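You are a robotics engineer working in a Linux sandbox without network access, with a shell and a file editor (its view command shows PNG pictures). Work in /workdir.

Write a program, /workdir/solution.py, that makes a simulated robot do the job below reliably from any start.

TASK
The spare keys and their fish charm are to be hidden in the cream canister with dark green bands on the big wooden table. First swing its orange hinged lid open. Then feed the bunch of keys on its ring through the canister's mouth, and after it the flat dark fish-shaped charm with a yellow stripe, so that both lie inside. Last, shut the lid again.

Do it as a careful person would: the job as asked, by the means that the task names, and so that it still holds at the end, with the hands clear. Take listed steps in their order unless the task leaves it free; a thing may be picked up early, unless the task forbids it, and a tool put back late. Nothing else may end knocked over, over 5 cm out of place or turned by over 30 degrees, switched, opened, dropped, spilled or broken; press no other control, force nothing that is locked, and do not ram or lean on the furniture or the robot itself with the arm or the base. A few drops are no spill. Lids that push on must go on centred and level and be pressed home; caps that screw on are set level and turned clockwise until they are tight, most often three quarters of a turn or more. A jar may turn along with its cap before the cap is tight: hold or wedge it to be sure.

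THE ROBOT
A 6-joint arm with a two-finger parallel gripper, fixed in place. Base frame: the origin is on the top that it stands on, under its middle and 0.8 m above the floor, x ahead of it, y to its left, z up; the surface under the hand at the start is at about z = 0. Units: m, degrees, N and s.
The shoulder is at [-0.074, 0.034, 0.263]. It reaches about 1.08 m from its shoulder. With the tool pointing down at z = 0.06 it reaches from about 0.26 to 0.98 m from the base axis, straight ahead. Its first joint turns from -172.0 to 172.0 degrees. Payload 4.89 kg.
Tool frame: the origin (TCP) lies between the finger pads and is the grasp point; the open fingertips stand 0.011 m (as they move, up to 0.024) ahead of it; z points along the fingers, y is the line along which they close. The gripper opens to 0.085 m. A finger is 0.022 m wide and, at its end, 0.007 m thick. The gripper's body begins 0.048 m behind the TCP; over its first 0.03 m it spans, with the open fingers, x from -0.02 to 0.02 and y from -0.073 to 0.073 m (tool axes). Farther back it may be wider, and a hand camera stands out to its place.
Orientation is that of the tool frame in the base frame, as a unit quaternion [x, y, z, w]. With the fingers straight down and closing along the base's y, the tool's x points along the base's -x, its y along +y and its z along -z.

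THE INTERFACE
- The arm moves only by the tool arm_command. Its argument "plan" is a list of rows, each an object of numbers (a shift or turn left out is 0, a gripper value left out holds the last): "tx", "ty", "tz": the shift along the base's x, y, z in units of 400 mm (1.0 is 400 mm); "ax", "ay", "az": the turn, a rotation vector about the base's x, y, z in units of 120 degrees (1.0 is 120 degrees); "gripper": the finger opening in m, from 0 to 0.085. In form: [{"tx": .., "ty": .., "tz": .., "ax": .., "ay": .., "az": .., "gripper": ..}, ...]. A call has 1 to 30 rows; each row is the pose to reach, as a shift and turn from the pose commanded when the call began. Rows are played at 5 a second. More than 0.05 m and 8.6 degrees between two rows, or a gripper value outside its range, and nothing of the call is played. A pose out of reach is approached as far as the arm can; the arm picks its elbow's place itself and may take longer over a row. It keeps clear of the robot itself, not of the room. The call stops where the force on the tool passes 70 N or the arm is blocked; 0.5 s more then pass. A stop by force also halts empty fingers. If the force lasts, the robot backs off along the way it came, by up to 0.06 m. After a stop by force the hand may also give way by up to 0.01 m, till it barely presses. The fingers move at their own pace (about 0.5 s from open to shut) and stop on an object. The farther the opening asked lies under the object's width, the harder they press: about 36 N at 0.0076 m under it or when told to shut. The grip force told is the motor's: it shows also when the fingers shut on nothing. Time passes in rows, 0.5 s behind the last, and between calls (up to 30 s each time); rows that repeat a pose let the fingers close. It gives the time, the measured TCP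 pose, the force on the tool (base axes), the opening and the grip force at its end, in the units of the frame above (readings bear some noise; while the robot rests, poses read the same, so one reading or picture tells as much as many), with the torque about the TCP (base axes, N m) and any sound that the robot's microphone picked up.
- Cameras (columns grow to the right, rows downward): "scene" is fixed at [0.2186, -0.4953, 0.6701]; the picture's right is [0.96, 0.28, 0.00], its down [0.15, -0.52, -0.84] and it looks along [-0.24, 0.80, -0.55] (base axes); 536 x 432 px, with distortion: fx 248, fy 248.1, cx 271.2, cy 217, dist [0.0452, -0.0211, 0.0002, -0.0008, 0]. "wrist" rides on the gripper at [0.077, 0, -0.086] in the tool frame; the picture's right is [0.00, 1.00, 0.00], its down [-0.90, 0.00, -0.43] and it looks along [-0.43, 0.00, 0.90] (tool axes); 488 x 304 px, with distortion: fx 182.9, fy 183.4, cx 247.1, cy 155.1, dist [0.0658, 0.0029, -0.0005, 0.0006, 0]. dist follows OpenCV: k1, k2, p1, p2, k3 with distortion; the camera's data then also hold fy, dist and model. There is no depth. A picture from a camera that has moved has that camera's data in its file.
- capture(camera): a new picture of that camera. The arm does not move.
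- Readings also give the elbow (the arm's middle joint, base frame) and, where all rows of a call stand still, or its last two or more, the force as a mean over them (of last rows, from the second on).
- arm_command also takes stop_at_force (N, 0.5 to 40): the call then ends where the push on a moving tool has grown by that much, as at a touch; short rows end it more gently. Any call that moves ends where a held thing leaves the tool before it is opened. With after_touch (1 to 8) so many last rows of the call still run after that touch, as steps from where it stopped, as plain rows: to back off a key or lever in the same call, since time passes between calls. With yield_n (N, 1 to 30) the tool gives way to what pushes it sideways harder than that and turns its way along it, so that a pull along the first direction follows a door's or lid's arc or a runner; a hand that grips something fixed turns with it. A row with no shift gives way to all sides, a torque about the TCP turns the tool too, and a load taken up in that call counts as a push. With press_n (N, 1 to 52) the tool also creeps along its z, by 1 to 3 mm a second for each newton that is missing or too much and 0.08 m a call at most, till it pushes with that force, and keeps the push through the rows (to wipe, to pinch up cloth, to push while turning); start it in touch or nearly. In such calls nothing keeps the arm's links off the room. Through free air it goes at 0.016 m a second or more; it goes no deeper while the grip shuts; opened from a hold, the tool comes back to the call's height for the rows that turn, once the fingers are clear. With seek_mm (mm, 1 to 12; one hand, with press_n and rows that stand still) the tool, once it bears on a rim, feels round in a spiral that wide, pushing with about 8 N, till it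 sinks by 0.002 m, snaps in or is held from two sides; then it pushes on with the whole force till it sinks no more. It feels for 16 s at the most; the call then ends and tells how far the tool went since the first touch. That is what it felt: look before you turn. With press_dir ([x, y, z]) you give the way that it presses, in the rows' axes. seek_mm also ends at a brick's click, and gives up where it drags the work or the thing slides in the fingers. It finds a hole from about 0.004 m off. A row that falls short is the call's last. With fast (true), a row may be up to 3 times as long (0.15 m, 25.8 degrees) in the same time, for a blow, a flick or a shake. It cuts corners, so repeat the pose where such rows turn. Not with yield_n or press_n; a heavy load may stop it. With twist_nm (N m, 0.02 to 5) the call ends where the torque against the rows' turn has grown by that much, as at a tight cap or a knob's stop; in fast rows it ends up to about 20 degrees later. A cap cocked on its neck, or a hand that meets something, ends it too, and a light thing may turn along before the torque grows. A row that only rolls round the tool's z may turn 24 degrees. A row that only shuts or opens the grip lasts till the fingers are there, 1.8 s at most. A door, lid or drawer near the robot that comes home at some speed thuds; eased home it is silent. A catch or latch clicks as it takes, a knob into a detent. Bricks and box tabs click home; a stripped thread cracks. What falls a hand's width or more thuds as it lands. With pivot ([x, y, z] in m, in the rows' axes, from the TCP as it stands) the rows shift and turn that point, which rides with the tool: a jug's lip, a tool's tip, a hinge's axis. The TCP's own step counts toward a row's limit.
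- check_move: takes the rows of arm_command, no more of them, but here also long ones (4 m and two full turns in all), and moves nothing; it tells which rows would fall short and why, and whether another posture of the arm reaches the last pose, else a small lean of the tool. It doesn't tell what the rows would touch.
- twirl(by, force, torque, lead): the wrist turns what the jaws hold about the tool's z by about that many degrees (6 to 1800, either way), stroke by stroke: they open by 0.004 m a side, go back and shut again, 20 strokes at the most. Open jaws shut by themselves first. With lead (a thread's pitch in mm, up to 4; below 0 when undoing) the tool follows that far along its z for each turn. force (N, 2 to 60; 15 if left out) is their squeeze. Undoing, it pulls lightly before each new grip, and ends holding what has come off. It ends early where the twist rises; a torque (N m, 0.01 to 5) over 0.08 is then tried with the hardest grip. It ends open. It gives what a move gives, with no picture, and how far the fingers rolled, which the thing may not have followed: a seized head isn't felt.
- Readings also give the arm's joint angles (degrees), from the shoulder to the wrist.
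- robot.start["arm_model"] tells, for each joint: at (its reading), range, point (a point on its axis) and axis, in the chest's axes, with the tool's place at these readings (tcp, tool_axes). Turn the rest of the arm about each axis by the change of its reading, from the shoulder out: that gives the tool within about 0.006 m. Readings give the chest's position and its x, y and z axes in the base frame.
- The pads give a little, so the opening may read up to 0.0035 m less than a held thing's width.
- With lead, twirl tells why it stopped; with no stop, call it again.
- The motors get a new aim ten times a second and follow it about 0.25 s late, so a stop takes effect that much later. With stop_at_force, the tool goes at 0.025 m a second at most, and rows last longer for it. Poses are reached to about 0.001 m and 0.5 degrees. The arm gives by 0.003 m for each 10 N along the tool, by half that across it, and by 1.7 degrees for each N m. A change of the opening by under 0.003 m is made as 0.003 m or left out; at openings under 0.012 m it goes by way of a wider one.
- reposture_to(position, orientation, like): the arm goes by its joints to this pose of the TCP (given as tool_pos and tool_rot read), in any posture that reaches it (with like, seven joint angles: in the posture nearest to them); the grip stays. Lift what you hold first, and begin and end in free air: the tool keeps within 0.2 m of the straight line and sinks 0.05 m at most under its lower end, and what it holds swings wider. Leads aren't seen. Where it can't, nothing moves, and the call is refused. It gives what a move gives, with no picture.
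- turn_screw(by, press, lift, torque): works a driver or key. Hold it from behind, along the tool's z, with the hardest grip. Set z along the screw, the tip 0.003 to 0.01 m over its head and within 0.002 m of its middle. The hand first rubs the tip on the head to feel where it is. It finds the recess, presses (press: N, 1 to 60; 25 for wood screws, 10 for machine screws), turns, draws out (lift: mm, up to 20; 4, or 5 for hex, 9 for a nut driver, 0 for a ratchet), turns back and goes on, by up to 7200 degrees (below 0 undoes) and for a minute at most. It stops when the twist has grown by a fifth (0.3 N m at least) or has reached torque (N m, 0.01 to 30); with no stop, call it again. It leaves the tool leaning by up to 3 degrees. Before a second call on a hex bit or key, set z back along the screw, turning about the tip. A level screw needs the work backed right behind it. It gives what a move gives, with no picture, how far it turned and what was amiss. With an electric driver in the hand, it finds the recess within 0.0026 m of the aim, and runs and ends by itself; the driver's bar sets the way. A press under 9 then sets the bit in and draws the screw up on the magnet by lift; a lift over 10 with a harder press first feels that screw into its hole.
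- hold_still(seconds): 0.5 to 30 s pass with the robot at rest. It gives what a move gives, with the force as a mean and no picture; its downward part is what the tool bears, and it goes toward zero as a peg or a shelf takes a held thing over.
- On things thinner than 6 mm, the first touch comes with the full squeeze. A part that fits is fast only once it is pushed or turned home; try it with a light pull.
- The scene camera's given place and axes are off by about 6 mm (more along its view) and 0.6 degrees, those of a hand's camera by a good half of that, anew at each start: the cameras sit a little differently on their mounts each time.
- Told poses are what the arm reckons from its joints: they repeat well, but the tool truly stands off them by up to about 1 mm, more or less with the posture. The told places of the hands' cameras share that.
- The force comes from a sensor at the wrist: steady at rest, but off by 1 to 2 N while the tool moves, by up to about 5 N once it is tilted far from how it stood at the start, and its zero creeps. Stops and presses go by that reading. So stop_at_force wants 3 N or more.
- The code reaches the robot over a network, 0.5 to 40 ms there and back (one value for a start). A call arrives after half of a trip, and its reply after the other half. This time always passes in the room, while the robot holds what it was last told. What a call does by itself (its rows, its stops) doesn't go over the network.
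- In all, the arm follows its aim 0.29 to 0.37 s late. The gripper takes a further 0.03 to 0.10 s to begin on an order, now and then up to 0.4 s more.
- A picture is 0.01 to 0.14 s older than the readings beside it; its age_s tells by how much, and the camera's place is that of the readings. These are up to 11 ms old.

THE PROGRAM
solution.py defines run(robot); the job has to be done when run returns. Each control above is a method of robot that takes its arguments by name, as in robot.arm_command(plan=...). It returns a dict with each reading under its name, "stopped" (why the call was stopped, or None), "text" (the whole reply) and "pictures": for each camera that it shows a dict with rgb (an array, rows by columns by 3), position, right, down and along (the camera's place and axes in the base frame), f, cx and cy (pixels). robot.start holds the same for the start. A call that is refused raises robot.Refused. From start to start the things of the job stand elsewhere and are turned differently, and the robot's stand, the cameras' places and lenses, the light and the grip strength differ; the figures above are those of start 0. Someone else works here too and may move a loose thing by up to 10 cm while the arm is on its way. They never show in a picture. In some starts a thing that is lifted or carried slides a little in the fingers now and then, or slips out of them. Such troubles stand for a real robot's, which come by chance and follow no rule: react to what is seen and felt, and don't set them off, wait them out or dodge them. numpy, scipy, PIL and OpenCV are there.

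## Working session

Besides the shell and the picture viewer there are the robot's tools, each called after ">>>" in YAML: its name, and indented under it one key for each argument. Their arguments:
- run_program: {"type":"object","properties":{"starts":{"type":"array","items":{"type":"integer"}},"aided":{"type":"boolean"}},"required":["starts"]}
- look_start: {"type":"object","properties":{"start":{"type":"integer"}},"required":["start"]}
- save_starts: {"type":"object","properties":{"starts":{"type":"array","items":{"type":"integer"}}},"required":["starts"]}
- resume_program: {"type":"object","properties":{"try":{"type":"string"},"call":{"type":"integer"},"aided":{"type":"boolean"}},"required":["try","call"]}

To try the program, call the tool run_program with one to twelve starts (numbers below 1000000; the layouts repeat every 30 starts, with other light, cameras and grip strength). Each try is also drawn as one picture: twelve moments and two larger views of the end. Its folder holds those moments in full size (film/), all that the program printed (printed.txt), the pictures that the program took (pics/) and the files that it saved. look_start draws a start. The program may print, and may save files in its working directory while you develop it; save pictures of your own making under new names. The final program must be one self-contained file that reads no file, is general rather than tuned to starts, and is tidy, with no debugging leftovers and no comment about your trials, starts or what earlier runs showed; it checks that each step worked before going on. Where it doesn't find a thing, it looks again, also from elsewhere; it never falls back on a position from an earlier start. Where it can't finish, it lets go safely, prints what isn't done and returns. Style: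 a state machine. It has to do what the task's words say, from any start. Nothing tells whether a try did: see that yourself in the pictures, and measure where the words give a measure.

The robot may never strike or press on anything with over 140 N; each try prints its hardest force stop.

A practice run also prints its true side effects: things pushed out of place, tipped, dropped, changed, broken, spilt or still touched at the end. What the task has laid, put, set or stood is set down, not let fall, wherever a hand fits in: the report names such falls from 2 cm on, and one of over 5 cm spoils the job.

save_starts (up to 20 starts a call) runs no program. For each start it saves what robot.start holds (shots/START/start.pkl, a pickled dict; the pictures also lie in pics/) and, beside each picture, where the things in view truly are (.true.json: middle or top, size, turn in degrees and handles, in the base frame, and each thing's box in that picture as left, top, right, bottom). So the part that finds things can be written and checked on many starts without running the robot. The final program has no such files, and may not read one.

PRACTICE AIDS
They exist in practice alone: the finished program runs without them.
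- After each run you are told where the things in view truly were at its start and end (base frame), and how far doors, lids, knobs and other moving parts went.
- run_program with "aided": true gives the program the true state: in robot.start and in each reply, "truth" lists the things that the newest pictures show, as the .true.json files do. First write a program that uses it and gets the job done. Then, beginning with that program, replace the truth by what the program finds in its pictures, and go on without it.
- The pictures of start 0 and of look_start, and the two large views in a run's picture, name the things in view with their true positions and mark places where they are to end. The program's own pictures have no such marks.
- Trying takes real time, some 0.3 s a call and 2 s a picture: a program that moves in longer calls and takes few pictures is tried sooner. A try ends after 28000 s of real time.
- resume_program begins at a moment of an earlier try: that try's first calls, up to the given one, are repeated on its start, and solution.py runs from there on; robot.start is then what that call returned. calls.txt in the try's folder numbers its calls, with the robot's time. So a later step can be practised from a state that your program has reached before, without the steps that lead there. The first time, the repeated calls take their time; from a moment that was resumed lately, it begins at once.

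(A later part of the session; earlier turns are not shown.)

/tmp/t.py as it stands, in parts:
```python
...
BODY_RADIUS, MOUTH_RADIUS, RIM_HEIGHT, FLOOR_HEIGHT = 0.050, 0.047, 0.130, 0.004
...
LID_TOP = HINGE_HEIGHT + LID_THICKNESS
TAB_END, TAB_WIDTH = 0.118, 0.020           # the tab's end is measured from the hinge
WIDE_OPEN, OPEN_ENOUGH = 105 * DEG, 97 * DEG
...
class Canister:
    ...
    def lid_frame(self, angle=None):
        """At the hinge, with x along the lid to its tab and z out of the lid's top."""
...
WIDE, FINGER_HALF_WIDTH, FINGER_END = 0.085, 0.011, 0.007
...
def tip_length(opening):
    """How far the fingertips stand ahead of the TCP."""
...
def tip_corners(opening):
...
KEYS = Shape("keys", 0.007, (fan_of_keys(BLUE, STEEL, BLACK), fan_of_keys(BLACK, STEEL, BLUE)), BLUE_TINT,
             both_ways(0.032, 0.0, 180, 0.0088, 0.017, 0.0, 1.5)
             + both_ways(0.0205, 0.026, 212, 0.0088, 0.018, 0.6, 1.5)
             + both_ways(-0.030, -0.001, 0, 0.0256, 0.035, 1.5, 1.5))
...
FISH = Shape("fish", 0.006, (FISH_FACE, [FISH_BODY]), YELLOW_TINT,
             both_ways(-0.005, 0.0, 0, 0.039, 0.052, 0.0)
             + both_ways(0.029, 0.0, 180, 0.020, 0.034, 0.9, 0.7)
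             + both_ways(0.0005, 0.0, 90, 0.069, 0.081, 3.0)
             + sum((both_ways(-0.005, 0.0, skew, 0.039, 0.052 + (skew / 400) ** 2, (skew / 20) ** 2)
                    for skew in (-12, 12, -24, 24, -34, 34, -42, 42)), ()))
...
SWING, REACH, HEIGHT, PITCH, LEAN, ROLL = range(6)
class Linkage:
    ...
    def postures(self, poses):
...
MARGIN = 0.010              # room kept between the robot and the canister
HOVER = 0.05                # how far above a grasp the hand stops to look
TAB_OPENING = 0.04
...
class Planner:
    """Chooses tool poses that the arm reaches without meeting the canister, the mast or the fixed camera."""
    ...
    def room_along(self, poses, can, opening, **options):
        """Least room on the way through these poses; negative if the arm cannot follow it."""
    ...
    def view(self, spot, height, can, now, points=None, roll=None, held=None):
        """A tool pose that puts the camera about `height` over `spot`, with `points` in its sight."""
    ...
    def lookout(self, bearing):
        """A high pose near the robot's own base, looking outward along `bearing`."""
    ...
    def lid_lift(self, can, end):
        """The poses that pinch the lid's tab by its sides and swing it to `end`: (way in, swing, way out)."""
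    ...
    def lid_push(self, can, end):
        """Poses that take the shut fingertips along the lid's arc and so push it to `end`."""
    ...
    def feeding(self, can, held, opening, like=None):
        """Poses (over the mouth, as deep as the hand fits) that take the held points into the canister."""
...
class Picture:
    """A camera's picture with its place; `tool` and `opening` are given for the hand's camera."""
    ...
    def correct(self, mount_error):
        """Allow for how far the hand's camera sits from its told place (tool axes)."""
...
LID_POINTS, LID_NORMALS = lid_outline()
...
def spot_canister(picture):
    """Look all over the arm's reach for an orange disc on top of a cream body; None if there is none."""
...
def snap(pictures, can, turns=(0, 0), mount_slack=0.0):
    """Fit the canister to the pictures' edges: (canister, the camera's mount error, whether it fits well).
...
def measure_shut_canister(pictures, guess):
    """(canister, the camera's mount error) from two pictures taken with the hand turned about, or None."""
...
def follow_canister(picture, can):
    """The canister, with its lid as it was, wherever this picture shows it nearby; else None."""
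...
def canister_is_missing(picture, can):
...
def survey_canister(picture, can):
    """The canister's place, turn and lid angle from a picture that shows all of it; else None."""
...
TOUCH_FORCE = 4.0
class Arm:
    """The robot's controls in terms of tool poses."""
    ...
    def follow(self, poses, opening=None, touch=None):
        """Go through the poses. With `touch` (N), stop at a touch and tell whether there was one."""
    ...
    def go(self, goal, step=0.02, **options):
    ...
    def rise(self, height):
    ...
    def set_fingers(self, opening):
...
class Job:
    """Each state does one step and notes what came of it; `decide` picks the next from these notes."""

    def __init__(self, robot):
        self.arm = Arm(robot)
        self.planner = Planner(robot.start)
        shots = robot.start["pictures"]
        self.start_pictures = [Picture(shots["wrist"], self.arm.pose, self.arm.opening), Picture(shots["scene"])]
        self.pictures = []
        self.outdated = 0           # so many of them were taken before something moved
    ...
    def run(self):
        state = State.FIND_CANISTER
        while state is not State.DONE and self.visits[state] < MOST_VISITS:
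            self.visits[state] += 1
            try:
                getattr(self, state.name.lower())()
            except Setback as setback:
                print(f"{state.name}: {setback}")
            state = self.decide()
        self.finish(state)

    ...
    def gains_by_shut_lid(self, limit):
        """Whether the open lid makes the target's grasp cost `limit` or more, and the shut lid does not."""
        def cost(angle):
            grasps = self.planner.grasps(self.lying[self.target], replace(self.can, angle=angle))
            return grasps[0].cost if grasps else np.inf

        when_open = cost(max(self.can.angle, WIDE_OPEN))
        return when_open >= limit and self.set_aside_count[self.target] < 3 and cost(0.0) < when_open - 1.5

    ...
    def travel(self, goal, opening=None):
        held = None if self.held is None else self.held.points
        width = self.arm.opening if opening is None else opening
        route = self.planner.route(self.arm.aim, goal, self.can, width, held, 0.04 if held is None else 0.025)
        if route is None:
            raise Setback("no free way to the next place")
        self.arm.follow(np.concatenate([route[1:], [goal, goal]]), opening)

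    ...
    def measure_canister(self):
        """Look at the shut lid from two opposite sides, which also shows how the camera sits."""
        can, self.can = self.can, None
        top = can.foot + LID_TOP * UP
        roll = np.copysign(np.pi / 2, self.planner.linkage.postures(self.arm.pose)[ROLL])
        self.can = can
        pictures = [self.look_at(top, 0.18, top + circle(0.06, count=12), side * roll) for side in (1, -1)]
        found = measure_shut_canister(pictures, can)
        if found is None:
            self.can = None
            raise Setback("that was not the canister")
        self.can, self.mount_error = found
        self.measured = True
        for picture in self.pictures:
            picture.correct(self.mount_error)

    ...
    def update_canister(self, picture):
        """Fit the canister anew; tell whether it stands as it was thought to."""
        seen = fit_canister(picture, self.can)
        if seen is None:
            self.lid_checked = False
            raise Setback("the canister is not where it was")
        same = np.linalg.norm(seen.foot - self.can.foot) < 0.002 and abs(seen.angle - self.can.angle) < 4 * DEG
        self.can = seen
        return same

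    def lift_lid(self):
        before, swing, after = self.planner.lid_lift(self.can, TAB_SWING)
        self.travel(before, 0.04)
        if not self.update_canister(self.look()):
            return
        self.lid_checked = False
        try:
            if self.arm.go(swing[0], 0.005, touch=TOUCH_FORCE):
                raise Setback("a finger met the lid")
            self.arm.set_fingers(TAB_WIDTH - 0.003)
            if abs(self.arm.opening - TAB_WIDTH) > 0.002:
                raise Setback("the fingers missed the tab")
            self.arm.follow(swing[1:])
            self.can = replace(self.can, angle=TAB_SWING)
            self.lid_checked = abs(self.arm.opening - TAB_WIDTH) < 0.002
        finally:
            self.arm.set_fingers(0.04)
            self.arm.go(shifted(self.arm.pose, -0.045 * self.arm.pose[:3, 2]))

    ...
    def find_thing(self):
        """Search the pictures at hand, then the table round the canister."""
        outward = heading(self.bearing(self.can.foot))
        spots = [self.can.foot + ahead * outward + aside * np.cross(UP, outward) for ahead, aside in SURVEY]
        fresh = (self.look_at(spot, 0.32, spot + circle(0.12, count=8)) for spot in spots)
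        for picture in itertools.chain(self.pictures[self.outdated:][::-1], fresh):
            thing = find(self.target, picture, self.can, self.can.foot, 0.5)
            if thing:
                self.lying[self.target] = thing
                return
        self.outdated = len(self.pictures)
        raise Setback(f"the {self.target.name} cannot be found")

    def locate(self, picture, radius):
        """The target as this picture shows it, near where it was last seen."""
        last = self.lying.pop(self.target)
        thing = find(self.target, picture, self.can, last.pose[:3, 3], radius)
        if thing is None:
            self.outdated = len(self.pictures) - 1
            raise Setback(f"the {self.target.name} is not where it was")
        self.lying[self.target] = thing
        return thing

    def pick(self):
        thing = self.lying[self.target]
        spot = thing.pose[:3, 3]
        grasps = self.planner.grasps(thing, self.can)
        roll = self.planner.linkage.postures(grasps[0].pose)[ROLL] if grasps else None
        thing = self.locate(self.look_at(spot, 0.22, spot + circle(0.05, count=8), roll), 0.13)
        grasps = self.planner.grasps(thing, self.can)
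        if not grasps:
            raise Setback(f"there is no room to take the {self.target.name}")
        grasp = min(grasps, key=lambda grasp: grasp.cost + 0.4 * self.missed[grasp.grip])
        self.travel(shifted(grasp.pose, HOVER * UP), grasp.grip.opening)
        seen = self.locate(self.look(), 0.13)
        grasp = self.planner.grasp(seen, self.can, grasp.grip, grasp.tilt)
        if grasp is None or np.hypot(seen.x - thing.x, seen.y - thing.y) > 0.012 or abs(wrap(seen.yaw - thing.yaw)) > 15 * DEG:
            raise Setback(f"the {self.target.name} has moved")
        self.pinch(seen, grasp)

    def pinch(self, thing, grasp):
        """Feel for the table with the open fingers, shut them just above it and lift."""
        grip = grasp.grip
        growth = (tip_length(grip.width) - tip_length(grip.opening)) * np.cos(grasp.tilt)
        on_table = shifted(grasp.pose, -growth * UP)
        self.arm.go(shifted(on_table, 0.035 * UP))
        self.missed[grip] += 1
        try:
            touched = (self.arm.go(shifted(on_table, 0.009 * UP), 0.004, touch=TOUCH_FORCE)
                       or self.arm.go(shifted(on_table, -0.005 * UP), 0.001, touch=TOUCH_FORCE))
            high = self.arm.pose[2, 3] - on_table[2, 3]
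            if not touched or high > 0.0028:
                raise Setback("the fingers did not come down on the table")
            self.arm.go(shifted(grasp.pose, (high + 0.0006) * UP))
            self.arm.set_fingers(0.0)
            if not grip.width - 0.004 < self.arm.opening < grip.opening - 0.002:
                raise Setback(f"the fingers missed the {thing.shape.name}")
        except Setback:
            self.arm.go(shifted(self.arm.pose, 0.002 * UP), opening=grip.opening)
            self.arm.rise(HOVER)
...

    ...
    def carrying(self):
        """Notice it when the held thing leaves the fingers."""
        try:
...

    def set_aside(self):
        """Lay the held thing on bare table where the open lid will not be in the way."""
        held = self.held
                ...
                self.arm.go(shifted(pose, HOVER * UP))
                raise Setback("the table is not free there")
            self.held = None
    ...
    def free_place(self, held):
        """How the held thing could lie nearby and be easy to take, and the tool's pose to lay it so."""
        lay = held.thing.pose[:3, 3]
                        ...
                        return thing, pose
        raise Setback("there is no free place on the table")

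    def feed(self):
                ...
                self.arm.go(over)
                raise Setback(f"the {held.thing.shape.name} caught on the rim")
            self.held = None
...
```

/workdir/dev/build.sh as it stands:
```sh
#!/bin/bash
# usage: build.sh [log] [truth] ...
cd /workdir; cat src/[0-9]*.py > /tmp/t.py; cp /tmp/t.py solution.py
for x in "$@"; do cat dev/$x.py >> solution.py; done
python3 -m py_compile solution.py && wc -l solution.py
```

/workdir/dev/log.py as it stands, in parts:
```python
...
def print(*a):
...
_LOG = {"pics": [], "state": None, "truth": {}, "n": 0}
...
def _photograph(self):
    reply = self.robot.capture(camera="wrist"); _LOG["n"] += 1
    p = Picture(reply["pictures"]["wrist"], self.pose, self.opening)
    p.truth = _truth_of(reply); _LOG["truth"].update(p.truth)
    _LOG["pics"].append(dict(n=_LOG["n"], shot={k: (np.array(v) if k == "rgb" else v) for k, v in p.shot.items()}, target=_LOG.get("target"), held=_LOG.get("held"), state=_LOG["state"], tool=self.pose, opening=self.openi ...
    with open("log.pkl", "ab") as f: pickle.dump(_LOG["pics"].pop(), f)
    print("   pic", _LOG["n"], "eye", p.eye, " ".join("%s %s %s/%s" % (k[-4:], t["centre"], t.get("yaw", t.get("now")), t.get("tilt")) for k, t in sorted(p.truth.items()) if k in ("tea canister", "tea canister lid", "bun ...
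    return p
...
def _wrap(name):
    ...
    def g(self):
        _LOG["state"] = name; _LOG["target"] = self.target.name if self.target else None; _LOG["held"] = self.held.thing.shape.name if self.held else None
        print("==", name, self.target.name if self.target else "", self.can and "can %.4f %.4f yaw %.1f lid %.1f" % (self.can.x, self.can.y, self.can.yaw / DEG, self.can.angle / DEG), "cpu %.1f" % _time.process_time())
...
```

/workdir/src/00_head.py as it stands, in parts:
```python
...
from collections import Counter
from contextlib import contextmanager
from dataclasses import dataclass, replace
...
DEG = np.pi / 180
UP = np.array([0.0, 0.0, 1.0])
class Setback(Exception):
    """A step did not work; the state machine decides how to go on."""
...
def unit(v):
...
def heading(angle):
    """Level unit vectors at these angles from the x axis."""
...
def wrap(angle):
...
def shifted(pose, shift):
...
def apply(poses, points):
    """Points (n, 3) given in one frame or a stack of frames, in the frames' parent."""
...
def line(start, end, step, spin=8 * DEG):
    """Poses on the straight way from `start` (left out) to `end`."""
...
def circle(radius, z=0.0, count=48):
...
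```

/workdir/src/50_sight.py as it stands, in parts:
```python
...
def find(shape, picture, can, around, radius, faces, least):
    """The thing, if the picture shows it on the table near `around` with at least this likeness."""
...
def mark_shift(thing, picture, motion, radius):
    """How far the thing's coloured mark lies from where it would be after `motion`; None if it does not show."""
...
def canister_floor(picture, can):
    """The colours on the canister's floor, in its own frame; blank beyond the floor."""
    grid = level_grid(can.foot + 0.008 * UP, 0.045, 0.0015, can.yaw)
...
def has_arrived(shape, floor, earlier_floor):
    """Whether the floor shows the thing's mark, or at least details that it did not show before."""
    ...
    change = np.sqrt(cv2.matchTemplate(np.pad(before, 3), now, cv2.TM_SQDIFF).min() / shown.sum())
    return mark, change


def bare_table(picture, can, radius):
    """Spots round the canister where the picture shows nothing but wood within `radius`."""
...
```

```bash
cd /workdir && python3 - <<'E'
s=open('/workdir/src/50_sight.py').read()
s=s.replace("    return mark, change\n","    return mark > 50 or change > 0.085\n")
s=s.replace('''"""The colours on the canister's floor, in its own frame; blank beyond the floor."""''','''"""The colours on the canister's floor, in its own frame, and where the floor shows."""''')
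open('/workdir/src/50_sight.py','w').write(s)
E
cat > src/70_job.py <<'E'
# ------------------------------------------------------------------------------------- the job

class State(Enum):
    FIND_CANISTER = auto()
    MEASURE_CANISTER = auto()
    CHECK_CANISTER = auto()
    FIND_THING = auto()
    LIFT_LID = auto()
    PUSH_LID_OPEN = auto()
    PICK = auto()
    SET_ASIDE = auto()
    FEED = auto()
    CHECK_INSIDE = auto()
    SHUT_LID = auto()
    DONE = auto()


MOST_VISITS = 14            # of any one state
AWKWARD = 2.4               # the cost from which a grasp is worth making room for
TAB_SWING, SHUT_ENOUGH = 60 * DEG, 5 * DEG
RELEASE = 0.009             # how much the fingers open to let go
SURVEY = [(-0.2, 0), (0.16, 0), (-0.36, 0), (0, -0.16), (0, 0.16), (-0.22, -0.18), (-0.22, 0.18), (0.25, -0.12),
          (0.25, 0.12)]     # places to look at, (beyond, to the left of) the canister as the robot sees it


@dataclass(frozen=True, eq=False)
class Held:
    thing: Lying            # as it lay when it was pinched
    pose: np.ndarray        # of the tool at that moment
    width: float

    @property
    def points(self):
        return apply(np.linalg.inv(self.pose) @ self.thing.pose, self.thing.shape.outline)

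    def slid(self, shift):
        return replace(self, thing=replace(self.thing, x=self.thing.x + shift[0], y=self.thing.y + shift[1]))


class Job:
    """Each state does one step and notes what came of it; `decide` picks the next from these notes."""

    def __init__(self, robot):
        self.arm = Arm(robot)
        self.planner = Planner(robot.start)
        shots = robot.start["pictures"]
        self.start_pictures = [Picture(shots["wrist"], self.arm.pose, self.arm.opening), Picture(shots["scene"])]
        self.pictures = []          # taken since anything was last moved
        self.mount_error = np.zeros(3)
        self.bearings = []          # along which the canister is still to be looked for
        self.survey = itertools.cycle(SURVEY)
        self.can = None
        self.measured = False
        self.can_checked = True
        self.lid_pressed = False
        self.floor = None           # how the canister's floor looked when the last thing had arrived
        self.waiting = [KEYS, FISH]
        self.target = None
        self.lying = {}
        self.lost_at = {}
        self.held = None
        self.let_go = False         # something may have arrived in the canister
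        self.snags = 0              # how often the held thing has caught on the rim
        self.bad_spots = []
        self.misses = Counter()
        self.times_set_aside = Counter()
        self.visits = Counter()
        self.setbacks_in_a_row = Counter()

    def run(self):
        state = State.FIND_CANISTER
        while state is not State.DONE and self.visits[state] < MOST_VISITS:
            self.visits[state] += 1
            try:
                getattr(self, state.name.lower())()
                self.setbacks_in_a_row[state] = 0
            except Setback as setback:
                self.setbacks_in_a_row[state] += 1
                print(f"{state.name}: {setback}")
            state = self.decide()
        self.finish(state)

    def decide(self):
        if self.can is None:
            return State.FIND_CANISTER
        if not self.measured:
            return State.MEASURE_CANISTER
        if not self.can_checked:
            return State.CHECK_CANISTER
        lid_open, lid_shut = self.can.angle > OPEN_ENOUGH, self.can.angle < SHUT_ENOUGH
        if self.held is not None:
            feedable = lid_open and self.held.thing.shape is self.waiting[0] and self.snags < 3
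            return State.FEED if feedable else State.SET_ASIDE
        if self.let_go and lid_open:
            return State.CHECK_INSIDE
        if not self.waiting:
            return State.DONE if lid_shut and self.lid_pressed else State.SHUT_LID
        for self.target in self.waiting if lid_shut else self.waiting[:lid_open]:
            if self.target not in self.lying:
                return State.FIND_THING
            if lid_shut and self.gains_by_shut_lid(AWKWARD):
                return State.PICK
        if not lid_open:
            return State.LIFT_LID if self.can.angle < 35 * DEG else State.PUSH_LID_OPEN
        return State.SHUT_LID if self.gains_by_shut_lid(np.inf) else State.PICK

    def gains_by_shut_lid(self, limit):
        """Whether the open lid makes the target's grasp cost `limit` or more, and the shut lid does not."""
        def cost(angle):
            grasps = self.planner.grasps(self.lying[self.target], replace(self.can, angle=angle))
            return grasps[0].cost if grasps else np.inf

        when_open = cost(max(self.can.angle, WIDE_OPEN))
        return when_open >= limit and self.times_set_aside[self.target] < 3 and cost(0.0) < when_open - 1.5

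    # ---- moving and looking

    @property
    def load(self):
        return None if self.held is None else self.held.points

    def travel(self, goal, opening=None):
        width = self.arm.opening if opening is None else opening
        with self.carrying():
            route = self.planner.route(self.arm.aim, goal, self.can, width, self.load, 0.025 if self.held else 0.04)
            if route is None:
                raise Setback("no free way to the next place")
            self.arm.follow(np.concatenate([route[1:], [goal, goal]]), opening)

    def move_over(self, spot, height, points=None, roll=None):
        self.travel(self.planner.view(spot, height, self.can, self.arm.pose, points, roll, self.load))

    def photograph(self):
        picture = self.arm.photograph().correct(self.mount_error)
        if self.held is None:
            self.pictures.append(picture)
        return picture

    def look(self):
        """A new picture, and the canister as it shows there, if it does. It must still be in its place."""
        picture = self.photograph()
        seen = follow_canister(picture, self.can)
        if np.linalg.norm(seen.foot - self.can.foot) > 0.008 if seen else canister_is_missing(picture, self.can):
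            self.can, self.can_checked = seen or self.can, False
            raise Setback("the canister is not where it was")
        return picture, seen

    def bearing(self, point):
        x, y = point[:2] - self.planner.linkage.hub[:2]
        return np.arctan2(y, x)

    def survey_spot(self):
        outward = heading(self.bearing(self.can.foot))
        beyond, aside = next(self.survey)
        return self.can.foot + beyond * outward + aside * np.cross(UP, outward)

    # ---- the canister

    def find_canister(self):
        here = self.bearing(self.arm.pose[:3, 3])
        self.bearings += [self.bearing(can.foot) for can in map(spot_canister, self.start_pictures) if can]
        self.start_pictures = []
        self.bearings = self.bearings or sorted(np.arange(-105, 126, 33) * DEG, key=lambda way: abs(way - here))
        self.travel(self.planner.lookout(self.bearings.pop(0)), WIDE)
        self.can = spot_canister(self.photograph())

    def measure_canister(self):
        """Look at the shut lid from two opposite sides, which also shows how the camera sits."""
        top = self.can.foot + LID_TOP * UP
        roll = np.copysign(np.pi / 2, self.planner.linkage.postures(self.arm.pose)[ROLL])
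        found = None
        try:
            pair = []
            for side in (1, -1):
                self.move_over(top, 0.18, top + circle(0.06, count=12), side * roll)
                pair.append(self.photograph())
            found = measure_shut_canister(pair, self.can)
        finally:
            self.can, self.mount_error = found or (None, self.mount_error)
        if found is None:
            raise Setback("the two views do not show one canister")
        self.measured = True
        for picture in self.pictures:
            picture.correct(self.mount_error)

    def check_canister(self):
        """See from above where the canister stands and how far its lid is open."""
        doubt = self.setbacks_in_a_row[State.CHECK_CANISTER]
        top = self.can.foot + RIM_HEIGHT * UP
        points = np.concatenate([top + circle(0.055, count=8), apply(self.can.lid_frame(), LID_POINTS[::12])])
        height = (0.18 if self.can.angle < 20 * DEG else 0.24) + 0.05 * min(doubt, 2)
        self.move_over(top + 0.04 * (doubt > 1) * heading(2.0 * doubt), height, points, np.sin(doubt) if doubt else None)
        seen = survey_canister(self.photograph(), self.can)
        if seen is None:
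            raise Setback("the canister does not show clearly")
        self.can, self.can_checked = seen, True

    def lift_lid(self):
        """Pinch the tab and swing the lid up until the fingertips fit under it."""
        self.travel(self.planner.lid_lift(self.can, TAB_SWING)[0], TAB_OPENING)
        picture, seen = self.look()
        if seen:
            self.can = snap([picture], replace(seen, angle=self.can.angle), (3, 0))[0]
        before, swing, _ = self.planner.lid_lift(self.can, TAB_SWING)
        if np.abs(before - self.arm.aim)[:3, :3].max() > 0.1:
            self.travel(before)
        self.can_checked = self.lid_pressed = False
        self.arm.go(before)
        try:
            self.arm.go(swing[0], 0.005, touch=TOUCH_FORCE)
            if np.linalg.norm(self.arm.pose[:3, 3] - swing[0, :3, 3]) > 0.003:
                raise Setback("a finger met the lid")
            self.arm.set_fingers(TAB_WIDTH - 0.003)
            if abs(self.arm.opening - TAB_WIDTH) > 0.002:
                raise Setback("the fingers missed the tab")
            self.arm.follow(swing[1:])
            self.can = replace(self.can, angle=TAB_SWING)
            self.can_checked = abs(self.arm.opening - TAB_WIDTH) < 0.002
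        finally:
            self.arm.set_fingers(TAB_OPENING)
            self.arm.go(shifted(self.arm.pose, -0.045 * self.arm.pose[:3, 2]))

    def begin_push(self, end):
        """Bring the shut fingertips next to the lid; gives the rest of the way that pushes it to `end`."""
        path = self.planner.lid_push(self.can, end)
        self.travel(path[0], 0.0)
        self.look()
        self.can_checked = False
        try:
            if self.arm.go(path[1], 0.005, touch=TOUCH_FORCE):
                raise Setback("the fingers came down on the lid")
            self.look()
        except Setback:
            self.arm.go(path[0])
            raise
        self.can = replace(self.can, angle=end)
        return path[2:]

    def push_lid_open(self):
        path = self.begin_push(WIDE_OPEN)
        try:
            self.arm.follow(path, touch=6.0)
        finally:
            self.arm.go(shifted(self.arm.pose, 0.03 * heading(self.can.yaw) + 0.01 * UP))

    def shut_lid(self):
        """Push the lid over from behind, then press it down until it bears on the rim."""
        path = self.begin_push(6 * DEG)
        try:
            if not self.arm.follow(path, touch=8.0):
                touched = self.arm.go(shifted(self.arm.pose, -0.016 * UP), 0.001, touch=5.0)
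                gap = apply(self.arm.pose, tip_corners(0.0))[:, 2].min() - LID_TOP
                self.lid_pressed = touched and abs(gap) < 0.004
        finally:
            self.arm.rise(0.03)

    # ---- the keys and the fish

    def faces(self):
        """The faces that the target may show: it can only have turned over by falling."""
        return (0, 1) if self.target in self.lost_at else (0,)

    def find_thing(self):
        """Search the pictures at hand, then where the thing was lost, then the table round the canister."""
        def pictures():
            yield from self.pictures[::-1]
            lost = [self.lost_at[self.target]] if self.target in self.lost_at else []
            for spot in lost + [self.survey_spot() for _ in range(3)]:
                self.move_over(spot, 0.32, spot + circle(0.12, count=8))
                yield self.look()[0]

        for picture in pictures():
            thing = find(self.target, picture, self.can, self.can.foot, 0.52, self.faces(), 0.5)
            if thing:
                self.lying[self.target] = thing
                return
        self.pictures.clear()
        raise Setback(f"the {self.target.name} cannot be found")

    def locate(self):
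        """The target as a new picture shows it, near where it was last seen."""
        picture = self.look()[0]
        last = self.lying.pop(self.target)
        thing = find(self.target, picture, self.can, last.pose[:3, 3], 0.13, self.faces(), 0.6)
        if thing is None:
            self.pictures.clear()
            self.lost_at[self.target] = last.pose[:3, 3] * [1, 1, 0]
            raise Setback(f"the {self.target.name} is not where it was")
        self.lying[self.target] = thing
        return thing

    def pick(self):
        thing = self.lying[self.target]
        spot = thing.pose[:3, 3]
        grasps = self.planner.grasps(thing, self.can)
        roll = self.planner.linkage.postures(grasps[0].pose)[ROLL] if grasps else None
        self.move_over(spot, 0.22, spot + circle(0.05, count=8), roll)
        thing = self.locate()
        grasps = self.planner.grasps(thing, self.can)
        if not grasps:
            raise Setback(f"there is no room to take the {self.target.name}")
        grasp = min(grasps, key=lambda grasp: grasp.cost + 0.4 * self.misses[grasp.grip])
        self.travel(shifted(grasp.pose, HOVER * UP), grasp.grip.opening)
        seen = self.locate()
        grasp = self.planner.grasp(seen, self.can, grasp.grip, grasp.tilt)
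        if grasp is None or np.hypot(seen.x - thing.x, seen.y - thing.y) > 0.012 or abs(wrap(seen.yaw - thing.yaw)) > 15 * DEG:
            raise Setback(f"the {self.target.name} has moved")
        self.pinch(seen, grasp)

    def pinch(self, thing, grasp):
        """Feel for the table with the open fingers, shut them just above it and lift."""
        grip = grasp.grip
        growth = (tip_length(grip.width) - tip_length(grip.opening)) * np.cos(grasp.tilt)
        on_table = shifted(grasp.pose, -growth * UP)
        self.arm.go(shifted(on_table, 0.035 * UP))
        self.pictures.clear()
        try:
            touched = (self.arm.go(shifted(on_table, 0.009 * UP), 0.004, touch=TOUCH_FORCE)
                       or self.arm.go(shifted(on_table, -0.005 * UP), 0.001, touch=TOUCH_FORCE))
            high = self.arm.pose[2, 3] - on_table[2, 3]
            if not touched or high > 0.0028:
                raise Setback("the fingers did not come down on the table")
            self.arm.go(shifted(grasp.pose, (high + 0.0006) * UP))
            self.arm.set_fingers(0.0)
            if not grip.width - 0.004 < self.arm.opening < grip.opening - 0.002:
                raise Setback(f"the fingers missed the {thing.shape.name}")
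        except Setback:
            self.misses[grip] += 1
            self.arm.go(shifted(self.arm.pose, 0.002 * UP), opening=grip.opening)
            self.arm.rise(HOVER)
            raise
        self.held, self.snags = Held(thing, self.arm.pose, self.arm.opening), 0
        del self.lying[thing.shape]
        with self.carrying():
            self.arm.go(shifted(self.arm.pose, HOVER * UP), 0.01)

    @contextmanager
    def carrying(self):
        """Notice it when the held thing leaves the fingers."""
        try:
            yield
        finally:
            if self.held is not None and self.arm.opening < 0.004:
                shape, self.held = self.held.thing.shape, None
                self.lost_at[shape] = self.arm.pose[:3, 3] * [1, 1, 0]
                self.pictures.clear()
                if np.linalg.norm(self.lost_at[shape] - self.can.foot) < 0.1 and self.arm.pose[2, 3] > RIM_HEIGHT / 2:
                    self.let_go, self.can_checked = shape is self.waiting[0], False
                raise Setback(f"the {shape.name} slipped out of the fingers")

    def set_aside(self):
        """Lay the held thing on bare table where the open lid will not be in the way."""
        thing, pose = self.free_place()
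        self.travel(shifted(pose, HOVER * UP))
        with self.carrying():
            touched = (self.arm.go(shifted(pose, 0.007 * UP), 0.005, touch=TOUCH_FORCE)
                       or self.arm.go(shifted(pose, -0.006 * UP), 0.001, touch=TOUCH_FORCE))
            if not touched or self.arm.pose[2, 3] > pose[2, 3] + 0.015:
                self.bad_spots.append(thing.pose[:3, 3])
                self.arm.go(shifted(pose, HOVER * UP))
                raise Setback("the table is not free there")
        self.lying[thing.shape] = thing
        self.times_set_aside[thing.shape] += 1
        self.release()
        self.arm.rise(HOVER)

    def release(self):
        width, self.held = self.held.width, None
        self.pictures.clear()
        self.arm.set_fingers(min(width + RELEASE, WIDE))

    def free_place(self):
        """How the held thing could lie nearby and be easy to take, and the tool's pose to lay it so."""
        held = self.held
        lay = held.thing.pose[:3, 3]
        open_can = replace(self.can, angle=WIDE_OPEN)
        outward = heading(self.bearing(self.can.foot))
        for _ in range(3):
            self.move_over(self.survey_spot(), 0.32)
            spots = [spot for spot in bare_table(self.look()[0], self.can, 0.06)
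                     if np.linalg.norm(spot - self.can.foot) > 0.15
                     and all(np.linalg.norm(spot - bad) > 0.06 for bad in self.bad_spots)]
            for spot in sorted(spots, key=lambda spot: np.linalg.norm(spot - lay) + 0.5 * spot @ outward)[:24:3]:
                thing = replace(held.thing, x=spot[0], y=spot[1])
                pose = shifted(held.pose, thing.pose[:3, 3] - lay)
                if self.planner.room_along(line(shifted(pose, HOVER * UP), pose, 0.02), self.can, held.width + RELEASE) > 2 * MARGIN:
                    grasps = self.planner.grasps(thing, open_can)
                    if grasps and grasps[0].cost < AWKWARD / 2:
                        return thing, pose
        raise Setback("there is no free place on the table")

    def feed(self):
        """Take the held thing through the mouth as deep as the hand fits, and let go of it there."""
        held = self.held
        opening = held.width + RELEASE
        over, _ = self.planner.feeding(self.can, held.points, opening)
        self.travel(over)
        picture, seen = self.look()
        self.can = replace(self.can, x=seen.x, y=seen.y) if seen else self.can
        slide = mark_shift(held.thing, picture, picture.tool @ np.linalg.inv(held.pose), 0.035)
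        along = unit(held.pose[:3, 0] * [1, 1, 0])
        held = held.slid(along * ((0.0 if slide is None else slide @ along) + (0, 0.007, -0.007)[self.snags]))
        self.snags += 1
        over, deep = self.planner.feeding(self.can, held.points, opening, over)
        self.travel(over)
        with self.carrying():
            try:
                self.arm.go(deep, 0.004, touch=3.0)
                if apply(self.arm.pose, held.points)[:, 2].mean() > RIM_HEIGHT - 0.012:
                    raise Setback(f"the {held.thing.shape.name} caught on the rim")
                self.look()
            except Setback:
                self.arm.go(over, 0.01)
                raise
        self.lost_at[held.thing.shape] = self.can.foot
        self.let_go = True
        self.release()
        self.arm.go(over)

    def check_inside(self):
        self.move_over(self.can.foot + RIM_HEIGHT * UP, 0.17)
        picture, seen = self.look()
        floor = canister_floor(picture, seen or self.can)
        self.let_go = False
        if not has_arrived(self.waiting[0], floor, self.floor):
            raise Setback(f"the {self.waiting[0].name} did not arrive")
        self.floor = floor
        self.waiting.pop(0)

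    def finish(self, state):
        """Leave the hand empty and clear, and tell what is not done."""
        with suppress(Setback):
            if self.held is not None:
                self.travel(shifted(self.held.pose, HOVER * UP))
                self.arm.go(self.held.pose, 0.004, touch=TOUCH_FORCE)
                self.release()
        with suppress(Setback):
            self.arm.rise(0.03)
        if state is not State.DONE:
            left = [f"the {shape.name} into the canister" for shape in self.waiting]
            print(f"Gave up at {state.name}. Not done: {', '.join(left + ['the lid shut over them'])}.")


def run(robot):
    Job(robot).run()
E
sed -i 's/from contextlib import contextmanager/from contextlib import contextmanager, suppress/' src/00_head.py
python3 - <<'E'
s=open('/workdir/dev/log.py').read()
s=s.replace('''for k, t in sorted(p.truth.items()) if k in ("tea canister", "tea canister lid", "bunch of keys", "fish magnet")))''','''for k, t in sorted(p.truth.items()) if k in ("tea canister", "tea canister lid", "bunch of keys", "fish magnet")))''')
s=s.replace('''_LOG["state"] = name;''','''_LOG["job"] = self; _LOG["state"] = name;''')
s=s.replace('''state=_LOG["state"], tool=''','''can=_LOG["job"].can and tuple(map(float, (_LOG["job"].can.x, _LOG["job"].can.y, _LOG["job"].can.yaw, _LOG["job"].can.angle))), mount=_LOG["job"].mount_error, state=_LOG["state"], tool=''')
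s+='''
def _spy(name, show):
    f = globals()[name]
    def g(*a, **k):
        r = f(*a, **k); print("     ", name, show(r)); return r
    globals()[name] = g
_c = lambda c: c and "%.4f %.4f yaw %.1f lid %.1f" % (c.x, c.y, c.yaw / DEG, c.angle / DEG)
for _n in ("spot_canister", "follow_canister", "survey_canister"): _spy(_n, _c)
_spy("measure_shut_canister", lambda r: r and (_c(r[0]), r[1] * 1000))
_spy("find", lambda t: t and "%s %.4f %.4f yaw %.1f face %d" % (t.shape.name, t.x, t.y, t.yaw / DEG, t.face))
_spy("mark_shift", lambda r: None if r is None else np.round(1000 * r, 1))
_pinch = Job.pinch
def _pinch2(self, thing, grasp):
    print("      grasp", grasp.grip.x, grasp.grip.y, round(grasp.grip.yaw / DEG), "tilt", round(grasp.tilt / DEG), "cost %.2f" % grasp.cost); _pinch(self, thing, grasp)
Job.pinch = _pinch2
'''
open('/workdir/dev/log.py','w').write(s)
E
dev/build.sh log
```

```text
1568 solution.py
```

>>> run_program:
  starts: [15,17,24]
  aided: true

```text
start 15: the program crashed; ended at 70 s after 29 calls; force stops 0; side effects: none; picture: runs/019_start15/film.png
truly, at the start (base frame, m): tea canister lid middle [0.108, 0.686, 0.134], turned to -0.0 degrees (shut 0.0, open 110.0); bunch of keys middle [0.03, 0.402, 0.003], turned -7.0 degrees; tea canister middle [0.107, 0.686, 0.065], turned 111.0 degrees; fish magnet middle [0.05, 0.843, 0.003], turned -90.0 degrees; pomegranate middle [-0.269, 0.331, 0.034], turned 126.0 degrees; walnut middle [-0.195, 0.501, 0.015], turned 103.0 degrees; pomegranate middle [-0.179, 0.33, 0.034], turned -21.0 degrees; walnut middle [-0.195, 0.544, 0.016], turned 80.0 degrees; brass pestle middle [-0.33, 0.665, 0.075], turned -90.0 degrees; walnut middle [-0.15, 0.5, 0.016], turned -97.0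 degrees; walnut middle [-0.15, 0.543, 0.016], turned -147.0 degrees; brass mortar middle [-0.39, 0.56, 0.031], turned -90.0 degrees; pomegranate middle [-0.267, 0.243, 0.034], turned 47.0 degrees; walnut cracker lever middle [-0.648, 0.42, 0.213], turned to 98.0 degrees (shut 0.0, open 100.0); pomegranate middle [-0.179, 0.243, 0.035], turned 50.0 degrees
truly, at the end (base frame, m): tea canister lid middle [0.042, 0.66, 0.183], turned to 106.0 degrees (shut 0.0, open 110.0); bunch of keys middle [0.03, 0.402, 0.003], turned -7.0 degrees; tea canister middle [0.107, 0.685, 0.065], turned 111.0 degrees; fish magnet middle [0.05, 0.843, 0.003], turned -90.0 degrees; shelled walnut middle [-0.17, 0.716, 0.006], turned -90.0 degrees; shelled walnut middle [-0.17, 0.68, 0.006], turned -90.0 degrees; cork middle [-0.03, 0.48, 0.015], turned -90.0 degrees; walnut middle [-0.15, 0.543, 0.016], turned -147.0 degrees; shelled walnut middle [-0.206, 0.716, 0.006], turned -90.0 degrees; shelled walnut middle [-0.206, 0.68, 0.006], turned -90.0 degrees; walnut middle [-0.15, 0.5, 0.016], turned -97.0 degrees; walnut middle [-0.195, 0.544, 0.016], turned 80.0 degrees; steel catch bowl middle [-0.21, 0.87, 0.023], turned -166.0 degrees; shelled walnut middle [-0.242, 0.68, 0.006], turned -90.0 degrees; walnut middle [-0.195, 0.501, 0.015], turned 103.0 degrees; ripe tomato middle [-0.15, 1.003, 0.023], turned -106.0 degrees
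truly, parts that move: tea canister lid turns from 0 (shut) to 110 (open) degrees: -0 at the start, -0 to 106 on the way, 106 at the end; walnut cracker lever turns from 0 (shut) to 100 (open) degrees: 98 at the start, 98 to 98 on the way, 98 at the end
Traceback (most recent call last):
  File "solution.py", line 1494, in run
    Job(robot).run()
    ~~~~~~~~~~~~~~^^
  File "solution.py", line 1129, in run
    state = self.decide()
  File "solution.py", line 1147, in decide
    for self.target in self.waiting if lid_shut else self.waiting[:lid_open]:
                                                     ~~~~~~~~~~~~^^^^^^^^^^^
TypeError: slice indices must be integers or None or have an __index__ method

start 17: the program crashed; ended at 72 s after 34 calls; force stops 0; side effects: none; picture: runs/019_start17/film.png
truly, at the start (base frame, m): tea canister lid middle [0.091, 0.717, 0.134], turned to -0.0 degrees (shut 0.0, open 110.0); bunch of keys middle [0.099, 0.491, 0.003], turned 163.0 degrees; tea canister middle [0.091, 0.716, 0.065], turned -165.0 degrees; fish magnet middle [0.05, 0.893, 0.003], turned -90.0 degrees; cork middle [-0.03, 0.53, 0.015], turned -90.0 degrees; walnut middle [-0.15, 0.55, 0.016], turned -97.0 degrees
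truly, at the end (base frame, m): tea canister lid middle [0.08, 0.603, 0.183], turned to 106.2 degrees (shut 0.0, open 110.0); tea canister middle [0.063, 0.672, 0.065], turned -166.0 degrees; fish magnet middle [0.05, 0.893, 0.003], turned -90.0 degrees; cork middle [-0.03, 0.53, 0.015], turned -90.0 degrees
truly, parts that move: tea canister lid turns from 0 (shut) to 110 (open) degrees: -0 at the start, -0 to 106.2 on the way, 106.2 at the end
MOVED call 11 t 27 lift_lid tea canister [0.091, 0.716] -165.0 -> [0.062, 0.671] -165.0 tool [0.07 0.8  0.19] [0.07 0.79 0.15]
LIFT_LID: the fingers missed the tab
Traceback (most recent call last):
  File "solution.py", line 1494, in run
    Job(robot).run()
    ~~~~~~~~~~~~~~^^
  File "solution.py", line 1129, in run
    state = self.decide()
  File "solution.py", line 1147, in decide
    for self.target in self.waiting if lid_shut else self.waiting[:lid_open]:
                                                     ~~~~~~~~~~~~^^^^^^^^^^^
TypeError: slice indices must be integers or None or have an __index__ method

start 24: the program crashed; ended at 102 s after 44 calls; force stops 0; side effects: none; picture: runs/019_start24/film.png
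truly, at the start (base frame, m): tea canister lid middle [-0.013, 0.773, 0.134], turned to -0.0 degrees (shut 0.0, open 110.0); bunch of keys middle [0.104, 0.493, 0.003], turned -46.0 degrees; tea canister middle [-0.013, 0.774, 0.065], turned -5.0 degrees; fish magnet middle [0.05, 0.893, 0.003], turned -90.0 degrees; pomegranate middle [-0.179, 0.38, 0.034], turned -21.0 degrees; pomegranate middle [-0.269, 0.381, 0.034], turned 126.0 degrees
truly, at the end (base frame, m): tea canister lid middle [-0.004, 0.845, 0.183], turned to 105.4 degrees (shut 0.0, open 110.0); bunch of keys middle [0.104, 0.493, 0.003], turned -46.0 degrees; tea canister middle [-0.012, 0.775, 0.065], turned -7.0 degrees; fish magnet middle [0.093, 0.608, 0.003], turned -89.0 degrees; shelled walnut middle [-0.17, 0.766, 0.006], turned -90.0 degrees; shelled walnut middle [-0.17, 0.73, 0.006], turned -90.0 degrees; shelled walnut middle [-0.206, 0.73, 0.006], turned -90.0 degrees; steel catch bowl middle [-0.21, 0.92, 0.023], turned -166.0 degrees; cork middle [-0.03, 0.53, 0.015], turned -90.0 degrees; shelled walnut middle [-0.242, 0.73, 0.006], turned -90.0 degrees; ripe tomato middle [-0.15, 1.053, 0.023], turned -106.0 degrees; walnut middle [-0.195, 0.594, 0.016], turned 80.0 degrees; walnut middle [-0.195, 0.551, 0.015], turned 103.0 degrees; ripe tomato middle [-0.218, 1.053, 0.024], turned -131.0 degrees; brass pestle middle [-0.33, 0.715, 0.075], turned -90.0 degrees; ripe tomato middle [-0.15, 1.119, 0.024], turned -80.0 degrees
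truly, parts that move: tea canister lid turns from 0 (shut) to 110 (open) degrees: -0 at the start, -0 to 105.4 on the way, 105.4 at the end
Traceback (most recent call last):
  File "solution.py", line 1494, in run
    Job(robot).run()
    ~~~~~~~~~~~~~~^^
  File "solution.py", line 1129, in run
    state = self.decide()
  File "solution.py", line 1147, in decide
    for self.target in self.waiting if lid_shut else self.waiting[:lid_open]:
                                                     ~~~~~~~~~~~~^^^^^^^^^^^
TypeError: slice indices must be integers or None or have an __index__ method
```

```bash
cd /workdir && python3 - <<'E'
s=open('/workdir/src/70_job.py').read()
s=s.replace('''        for self.target in self.waiting if lid_shut else self.waiting[:lid_open]:
            if self.target not in self.lying:
                return State.FIND_THING
            if lid_shut and self.gains_by_shut_lid(AWKWARD):
                return State.PICK
        if not lid_open:
            return State.LIFT_LID if self.can.angle < 35 * DEG else State.PUSH_LID_OPEN
        return State.SHUT_LID if self.gains_by_shut_lid(np.inf) else State.PICK
''','''        if lid_shut:
            for self.target in self.waiting:
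                if self.target not in self.lying:
                    return State.FIND_THING
                if self.gains_by_shut_lid(AWKWARD):
                    return State.PICK
        if not lid_open:
            return State.LIFT_LID if self.can.angle < 35 * DEG else State.PUSH_LID_OPEN
        self.target = self.waiting[0]
        if self.target not in self.lying:
            return State.FIND_THING
        return State.SHUT_LID if self.gains_by_shut_lid(np.inf) else State.PICK
''')
open('/workdir/src/70_job.py','w').write(s)
E
dev/build.sh log; grep -v "^    *[0-9]* t[0-9]" runs/019_start24/log.txt | cut -c1-190
```

```text
1572 solution.py
== find_canister  None cpu 0.4
      spot_canister -0.0125 0.7760 yaw 0.0 lid 0.0
      spot_canister -0.0080 0.7715 yaw 0.0 lid 0.0
   pic 2 eye [-0.0341  0.4013  0.4427] keys [0.104, 0.493, 0.003] -46.0/0 gnet [0.05, 0.893, 0.003] -90.0/0 ster [-0.013, 0.774, 0.065] -5.0/0  lid [-0.013, 0.773, 0.134] -0.0/None
      spot_canister -0.0125 0.7760 yaw 0.0 lid 0.0
== measure_canister  can -0.0125 0.7760 yaw 0.0 lid 0.0 cpu 1.2
   pic 4 eye [-0.0071  0.7264  0.3175] keys [0.104, 0.493, 0.003] -46.0/0 gnet [0.05, 0.893, 0.003] -90.0/0 ster [-0.013, 0.774, 0.065] -5.0/0  lid [-0.013, 0.773, 0.134] -0.0/None
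   pic 7 eye [-0.0062  0.7261  0.3173] keys [0.104, 0.493, 0.003] -46.0/0 gnet [0.05, 0.893, 0.003] -90.0/0 ster [-0.013, 0.774, 0.065] -5.0/0  lid [-0.013, 0.773, 0.134] -0.0/None
      measure_shut_canister ('-0.0111 0.7735 yaw -94.4 lid 0.0', array([ 1.0305, -2.7231,  0.781 ]))
== find_thing keys can -0.0111 0.7735 yaw -94.4 lid 0.0 cpu 1.7
      find None
      mark_shift [ 2.  -3.8 -0. ]
      find keys 0.1053 0.4930 yaw 313.0 face 0
== find_thing fish can -0.0111 0.7735 yaw -94.4 lid 0.0 cpu 3.5
      mark_shift [ 0.1  1.  -0. ]
      find fish 0.0525 0.8935 yaw 271.0 face 0
== pick fish can -0.0111 0.7735 yaw -94.4 lid 0.0 cpu 5.3
   pic 9 eye [0.0543 0.8442 0.2233] keys [0.104, 0.493, 0.003] -46.0/0 gnet [0.05, 0.893, 0.003] -90.0/0 ster [-0.013, 0.774, 0.065] -5.0/0  lid [-0.013, 0.773, 0.134] -0.0/None
      follow_canister None
      mark_shift [-0.  -0.1 -0. ]
      find fish 0.0519 0.8926 yaw 270.0 face 0
   pic 12 eye [0.037  0.9729 0.1584] keys [0.104, 0.493, 0.003] -46.0/0 gnet [0.05, 0.893, 0.003] -90.0/0 ster [-0.013, 0.774, 0.065] -5.0/0  lid [-0.013, 0.773, 0.134] -0.0/None
      follow_canister None
      mark_shift [ 0.1 -1.3 -0. ]
      find fish 0.0519 0.8911 yaw 270.0 face 0
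      grasp -0.005 0.0 192 tilt 0 cost 0.68
== set_aside fish can -0.0111 0.7735 yaw -94.4 lid 0.0 cpu 6.8
   pic 21 eye [0.0086 0.5746 0.3202] keys [0.104, 0.493, 0.003] -46.0/0 gnet [0.02, 0.524, 0.198] -87.0/14 ster [-0.013, 0.774, 0.065] -5.0/0  lid [-0.013, 0.773, 0.134] -0.0/None
      follow_canister None
== lift_lid fish can -0.0111 0.7735 yaw -94.4 lid 0.0 cpu 9.1
   pic 29 eye [-0.0284  0.5452  0.1674] keys [0.104, 0.493, 0.003] -46.0/0 gnet [0.093, 0.608, 0.003] -89.0/0 ster [-0.013, 0.774, 0.065] -5.0/0  lid [-0.013, 0.773, 0.134] -0.0/None
      follow_canister -0.0112 0.7737 yaw -94.0 lid 1.2
== push_lid_open fish can -0.0114 0.7738 yaw -97.3 lid 60.0 cpu 9.2
   pic 37 eye [-0.0248  0.6536  0.3182] keys [0.104, 0.493, 0.003] -46.0/0 gnet [0.093, 0.608, 0.003] -89.0/0 ster [-0.012, 0.775, 0.065] -7.0/0  lid [-0.009, 0.803, 0.179] 59.8/None
      follow_canister -0.0104 0.7739 yaw -96.4 lid 60.0
   pic 39 eye [-0.0253  0.6538  0.2679] keys [0.104, 0.493, 0.003] -46.0/0 gnet [0.093, 0.608, 0.003] -89.0/0 ster [-0.012, 0.775, 0.065] -7.0/0  lid [-0.009, 0.803, 0.179] 59.8/None
      follow_canister -0.0105 0.7744 yaw -97.3 lid 60.0
== check_canister fish can -0.0114 0.7738 yaw -97.3 lid 105.0 cpu 9.9
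   pic 44 eye [-0.0108  0.7737  0.3698] keys [0.104, 0.493, 0.003] -46.0/0 gnet [0.093, 0.608, 0.003] -89.0/0 ster [-0.012, 0.775, 0.065] -7.0/0  lid [-0.004, 0.845, 0.183] 105.4/None
      survey_canister -0.0104 0.7742 yaw -96.5 lid 104.3
```

```bash
cd /workdir && python3 - <<'E'
s=open('/workdir/src/70_job.py').read()
s=s.replace('''        self.arm.go(shifted(on_table, 0.035 * UP))
        self.pictures.clear()
''','''        self.arm.go(shifted(on_table, 0.035 * UP))
''')
s=s.replace('''            self.misses[grip] += 1
''','''            self.misses[grip] += 1
            self.pictures.clear()
''')
s=s.replace('''        def pictures():
            yield from self.pictures[::-1]
            lost = [self.lost_at[self.target]] if self.target in self.lost_at else []
            for spot in lost + [self.survey_spot() for _ in range(3)]:
                self.move_over(spot, 0.32, spot + circle(0.12, count=8))
                yield self.look()[0]

        for picture in pictures():
''','''        for picture in self.table_views(self.lost_at.get(self.target)):
''')
s=s.replace('''    def survey_spot(self):
        outward = heading(self.bearing(self.can.foot))
        beyond, aside = next(self.survey)
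        return self.can.foot + beyond * outward + aside * np.cross(UP, outward)
''','''    def table_views(self, first=None):
        """The pictures at hand, then new ones: of the spot `first` and of the next places round the canister."""
        yield from self.pictures[::-1]
        outward = heading(self.bearing(self.can.foot))
        spots = (self.can.foot + beyond * outward + aside * np.cross(UP, outward)
                 for beyond, aside in itertools.islice(self.survey, 3))
        for spot in itertools.chain([] if first is None else [first], spots):
            self.move_over(spot, 0.32, spot + circle(0.12, count=8))
            yield self.look()[0]
''')
s=s.replace('''        for _ in range(3):
            self.move_over(self.survey_spot(), 0.32)
            spots = [spot for spot in bare_table(self.look()[0], self.can, 0.06)''','''        for picture in self.table_views():
            spots = [spot for spot in bare_table(picture, self.can, 0.06)''')
s=s.replace('''        """Search the pictures at hand, then where the thing was lost, then the table round the canister."""
''','')
open('/workdir/src/70_job.py','w').write(s)
E
dev/build.sh log
```

```text
1568 solution.py
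```

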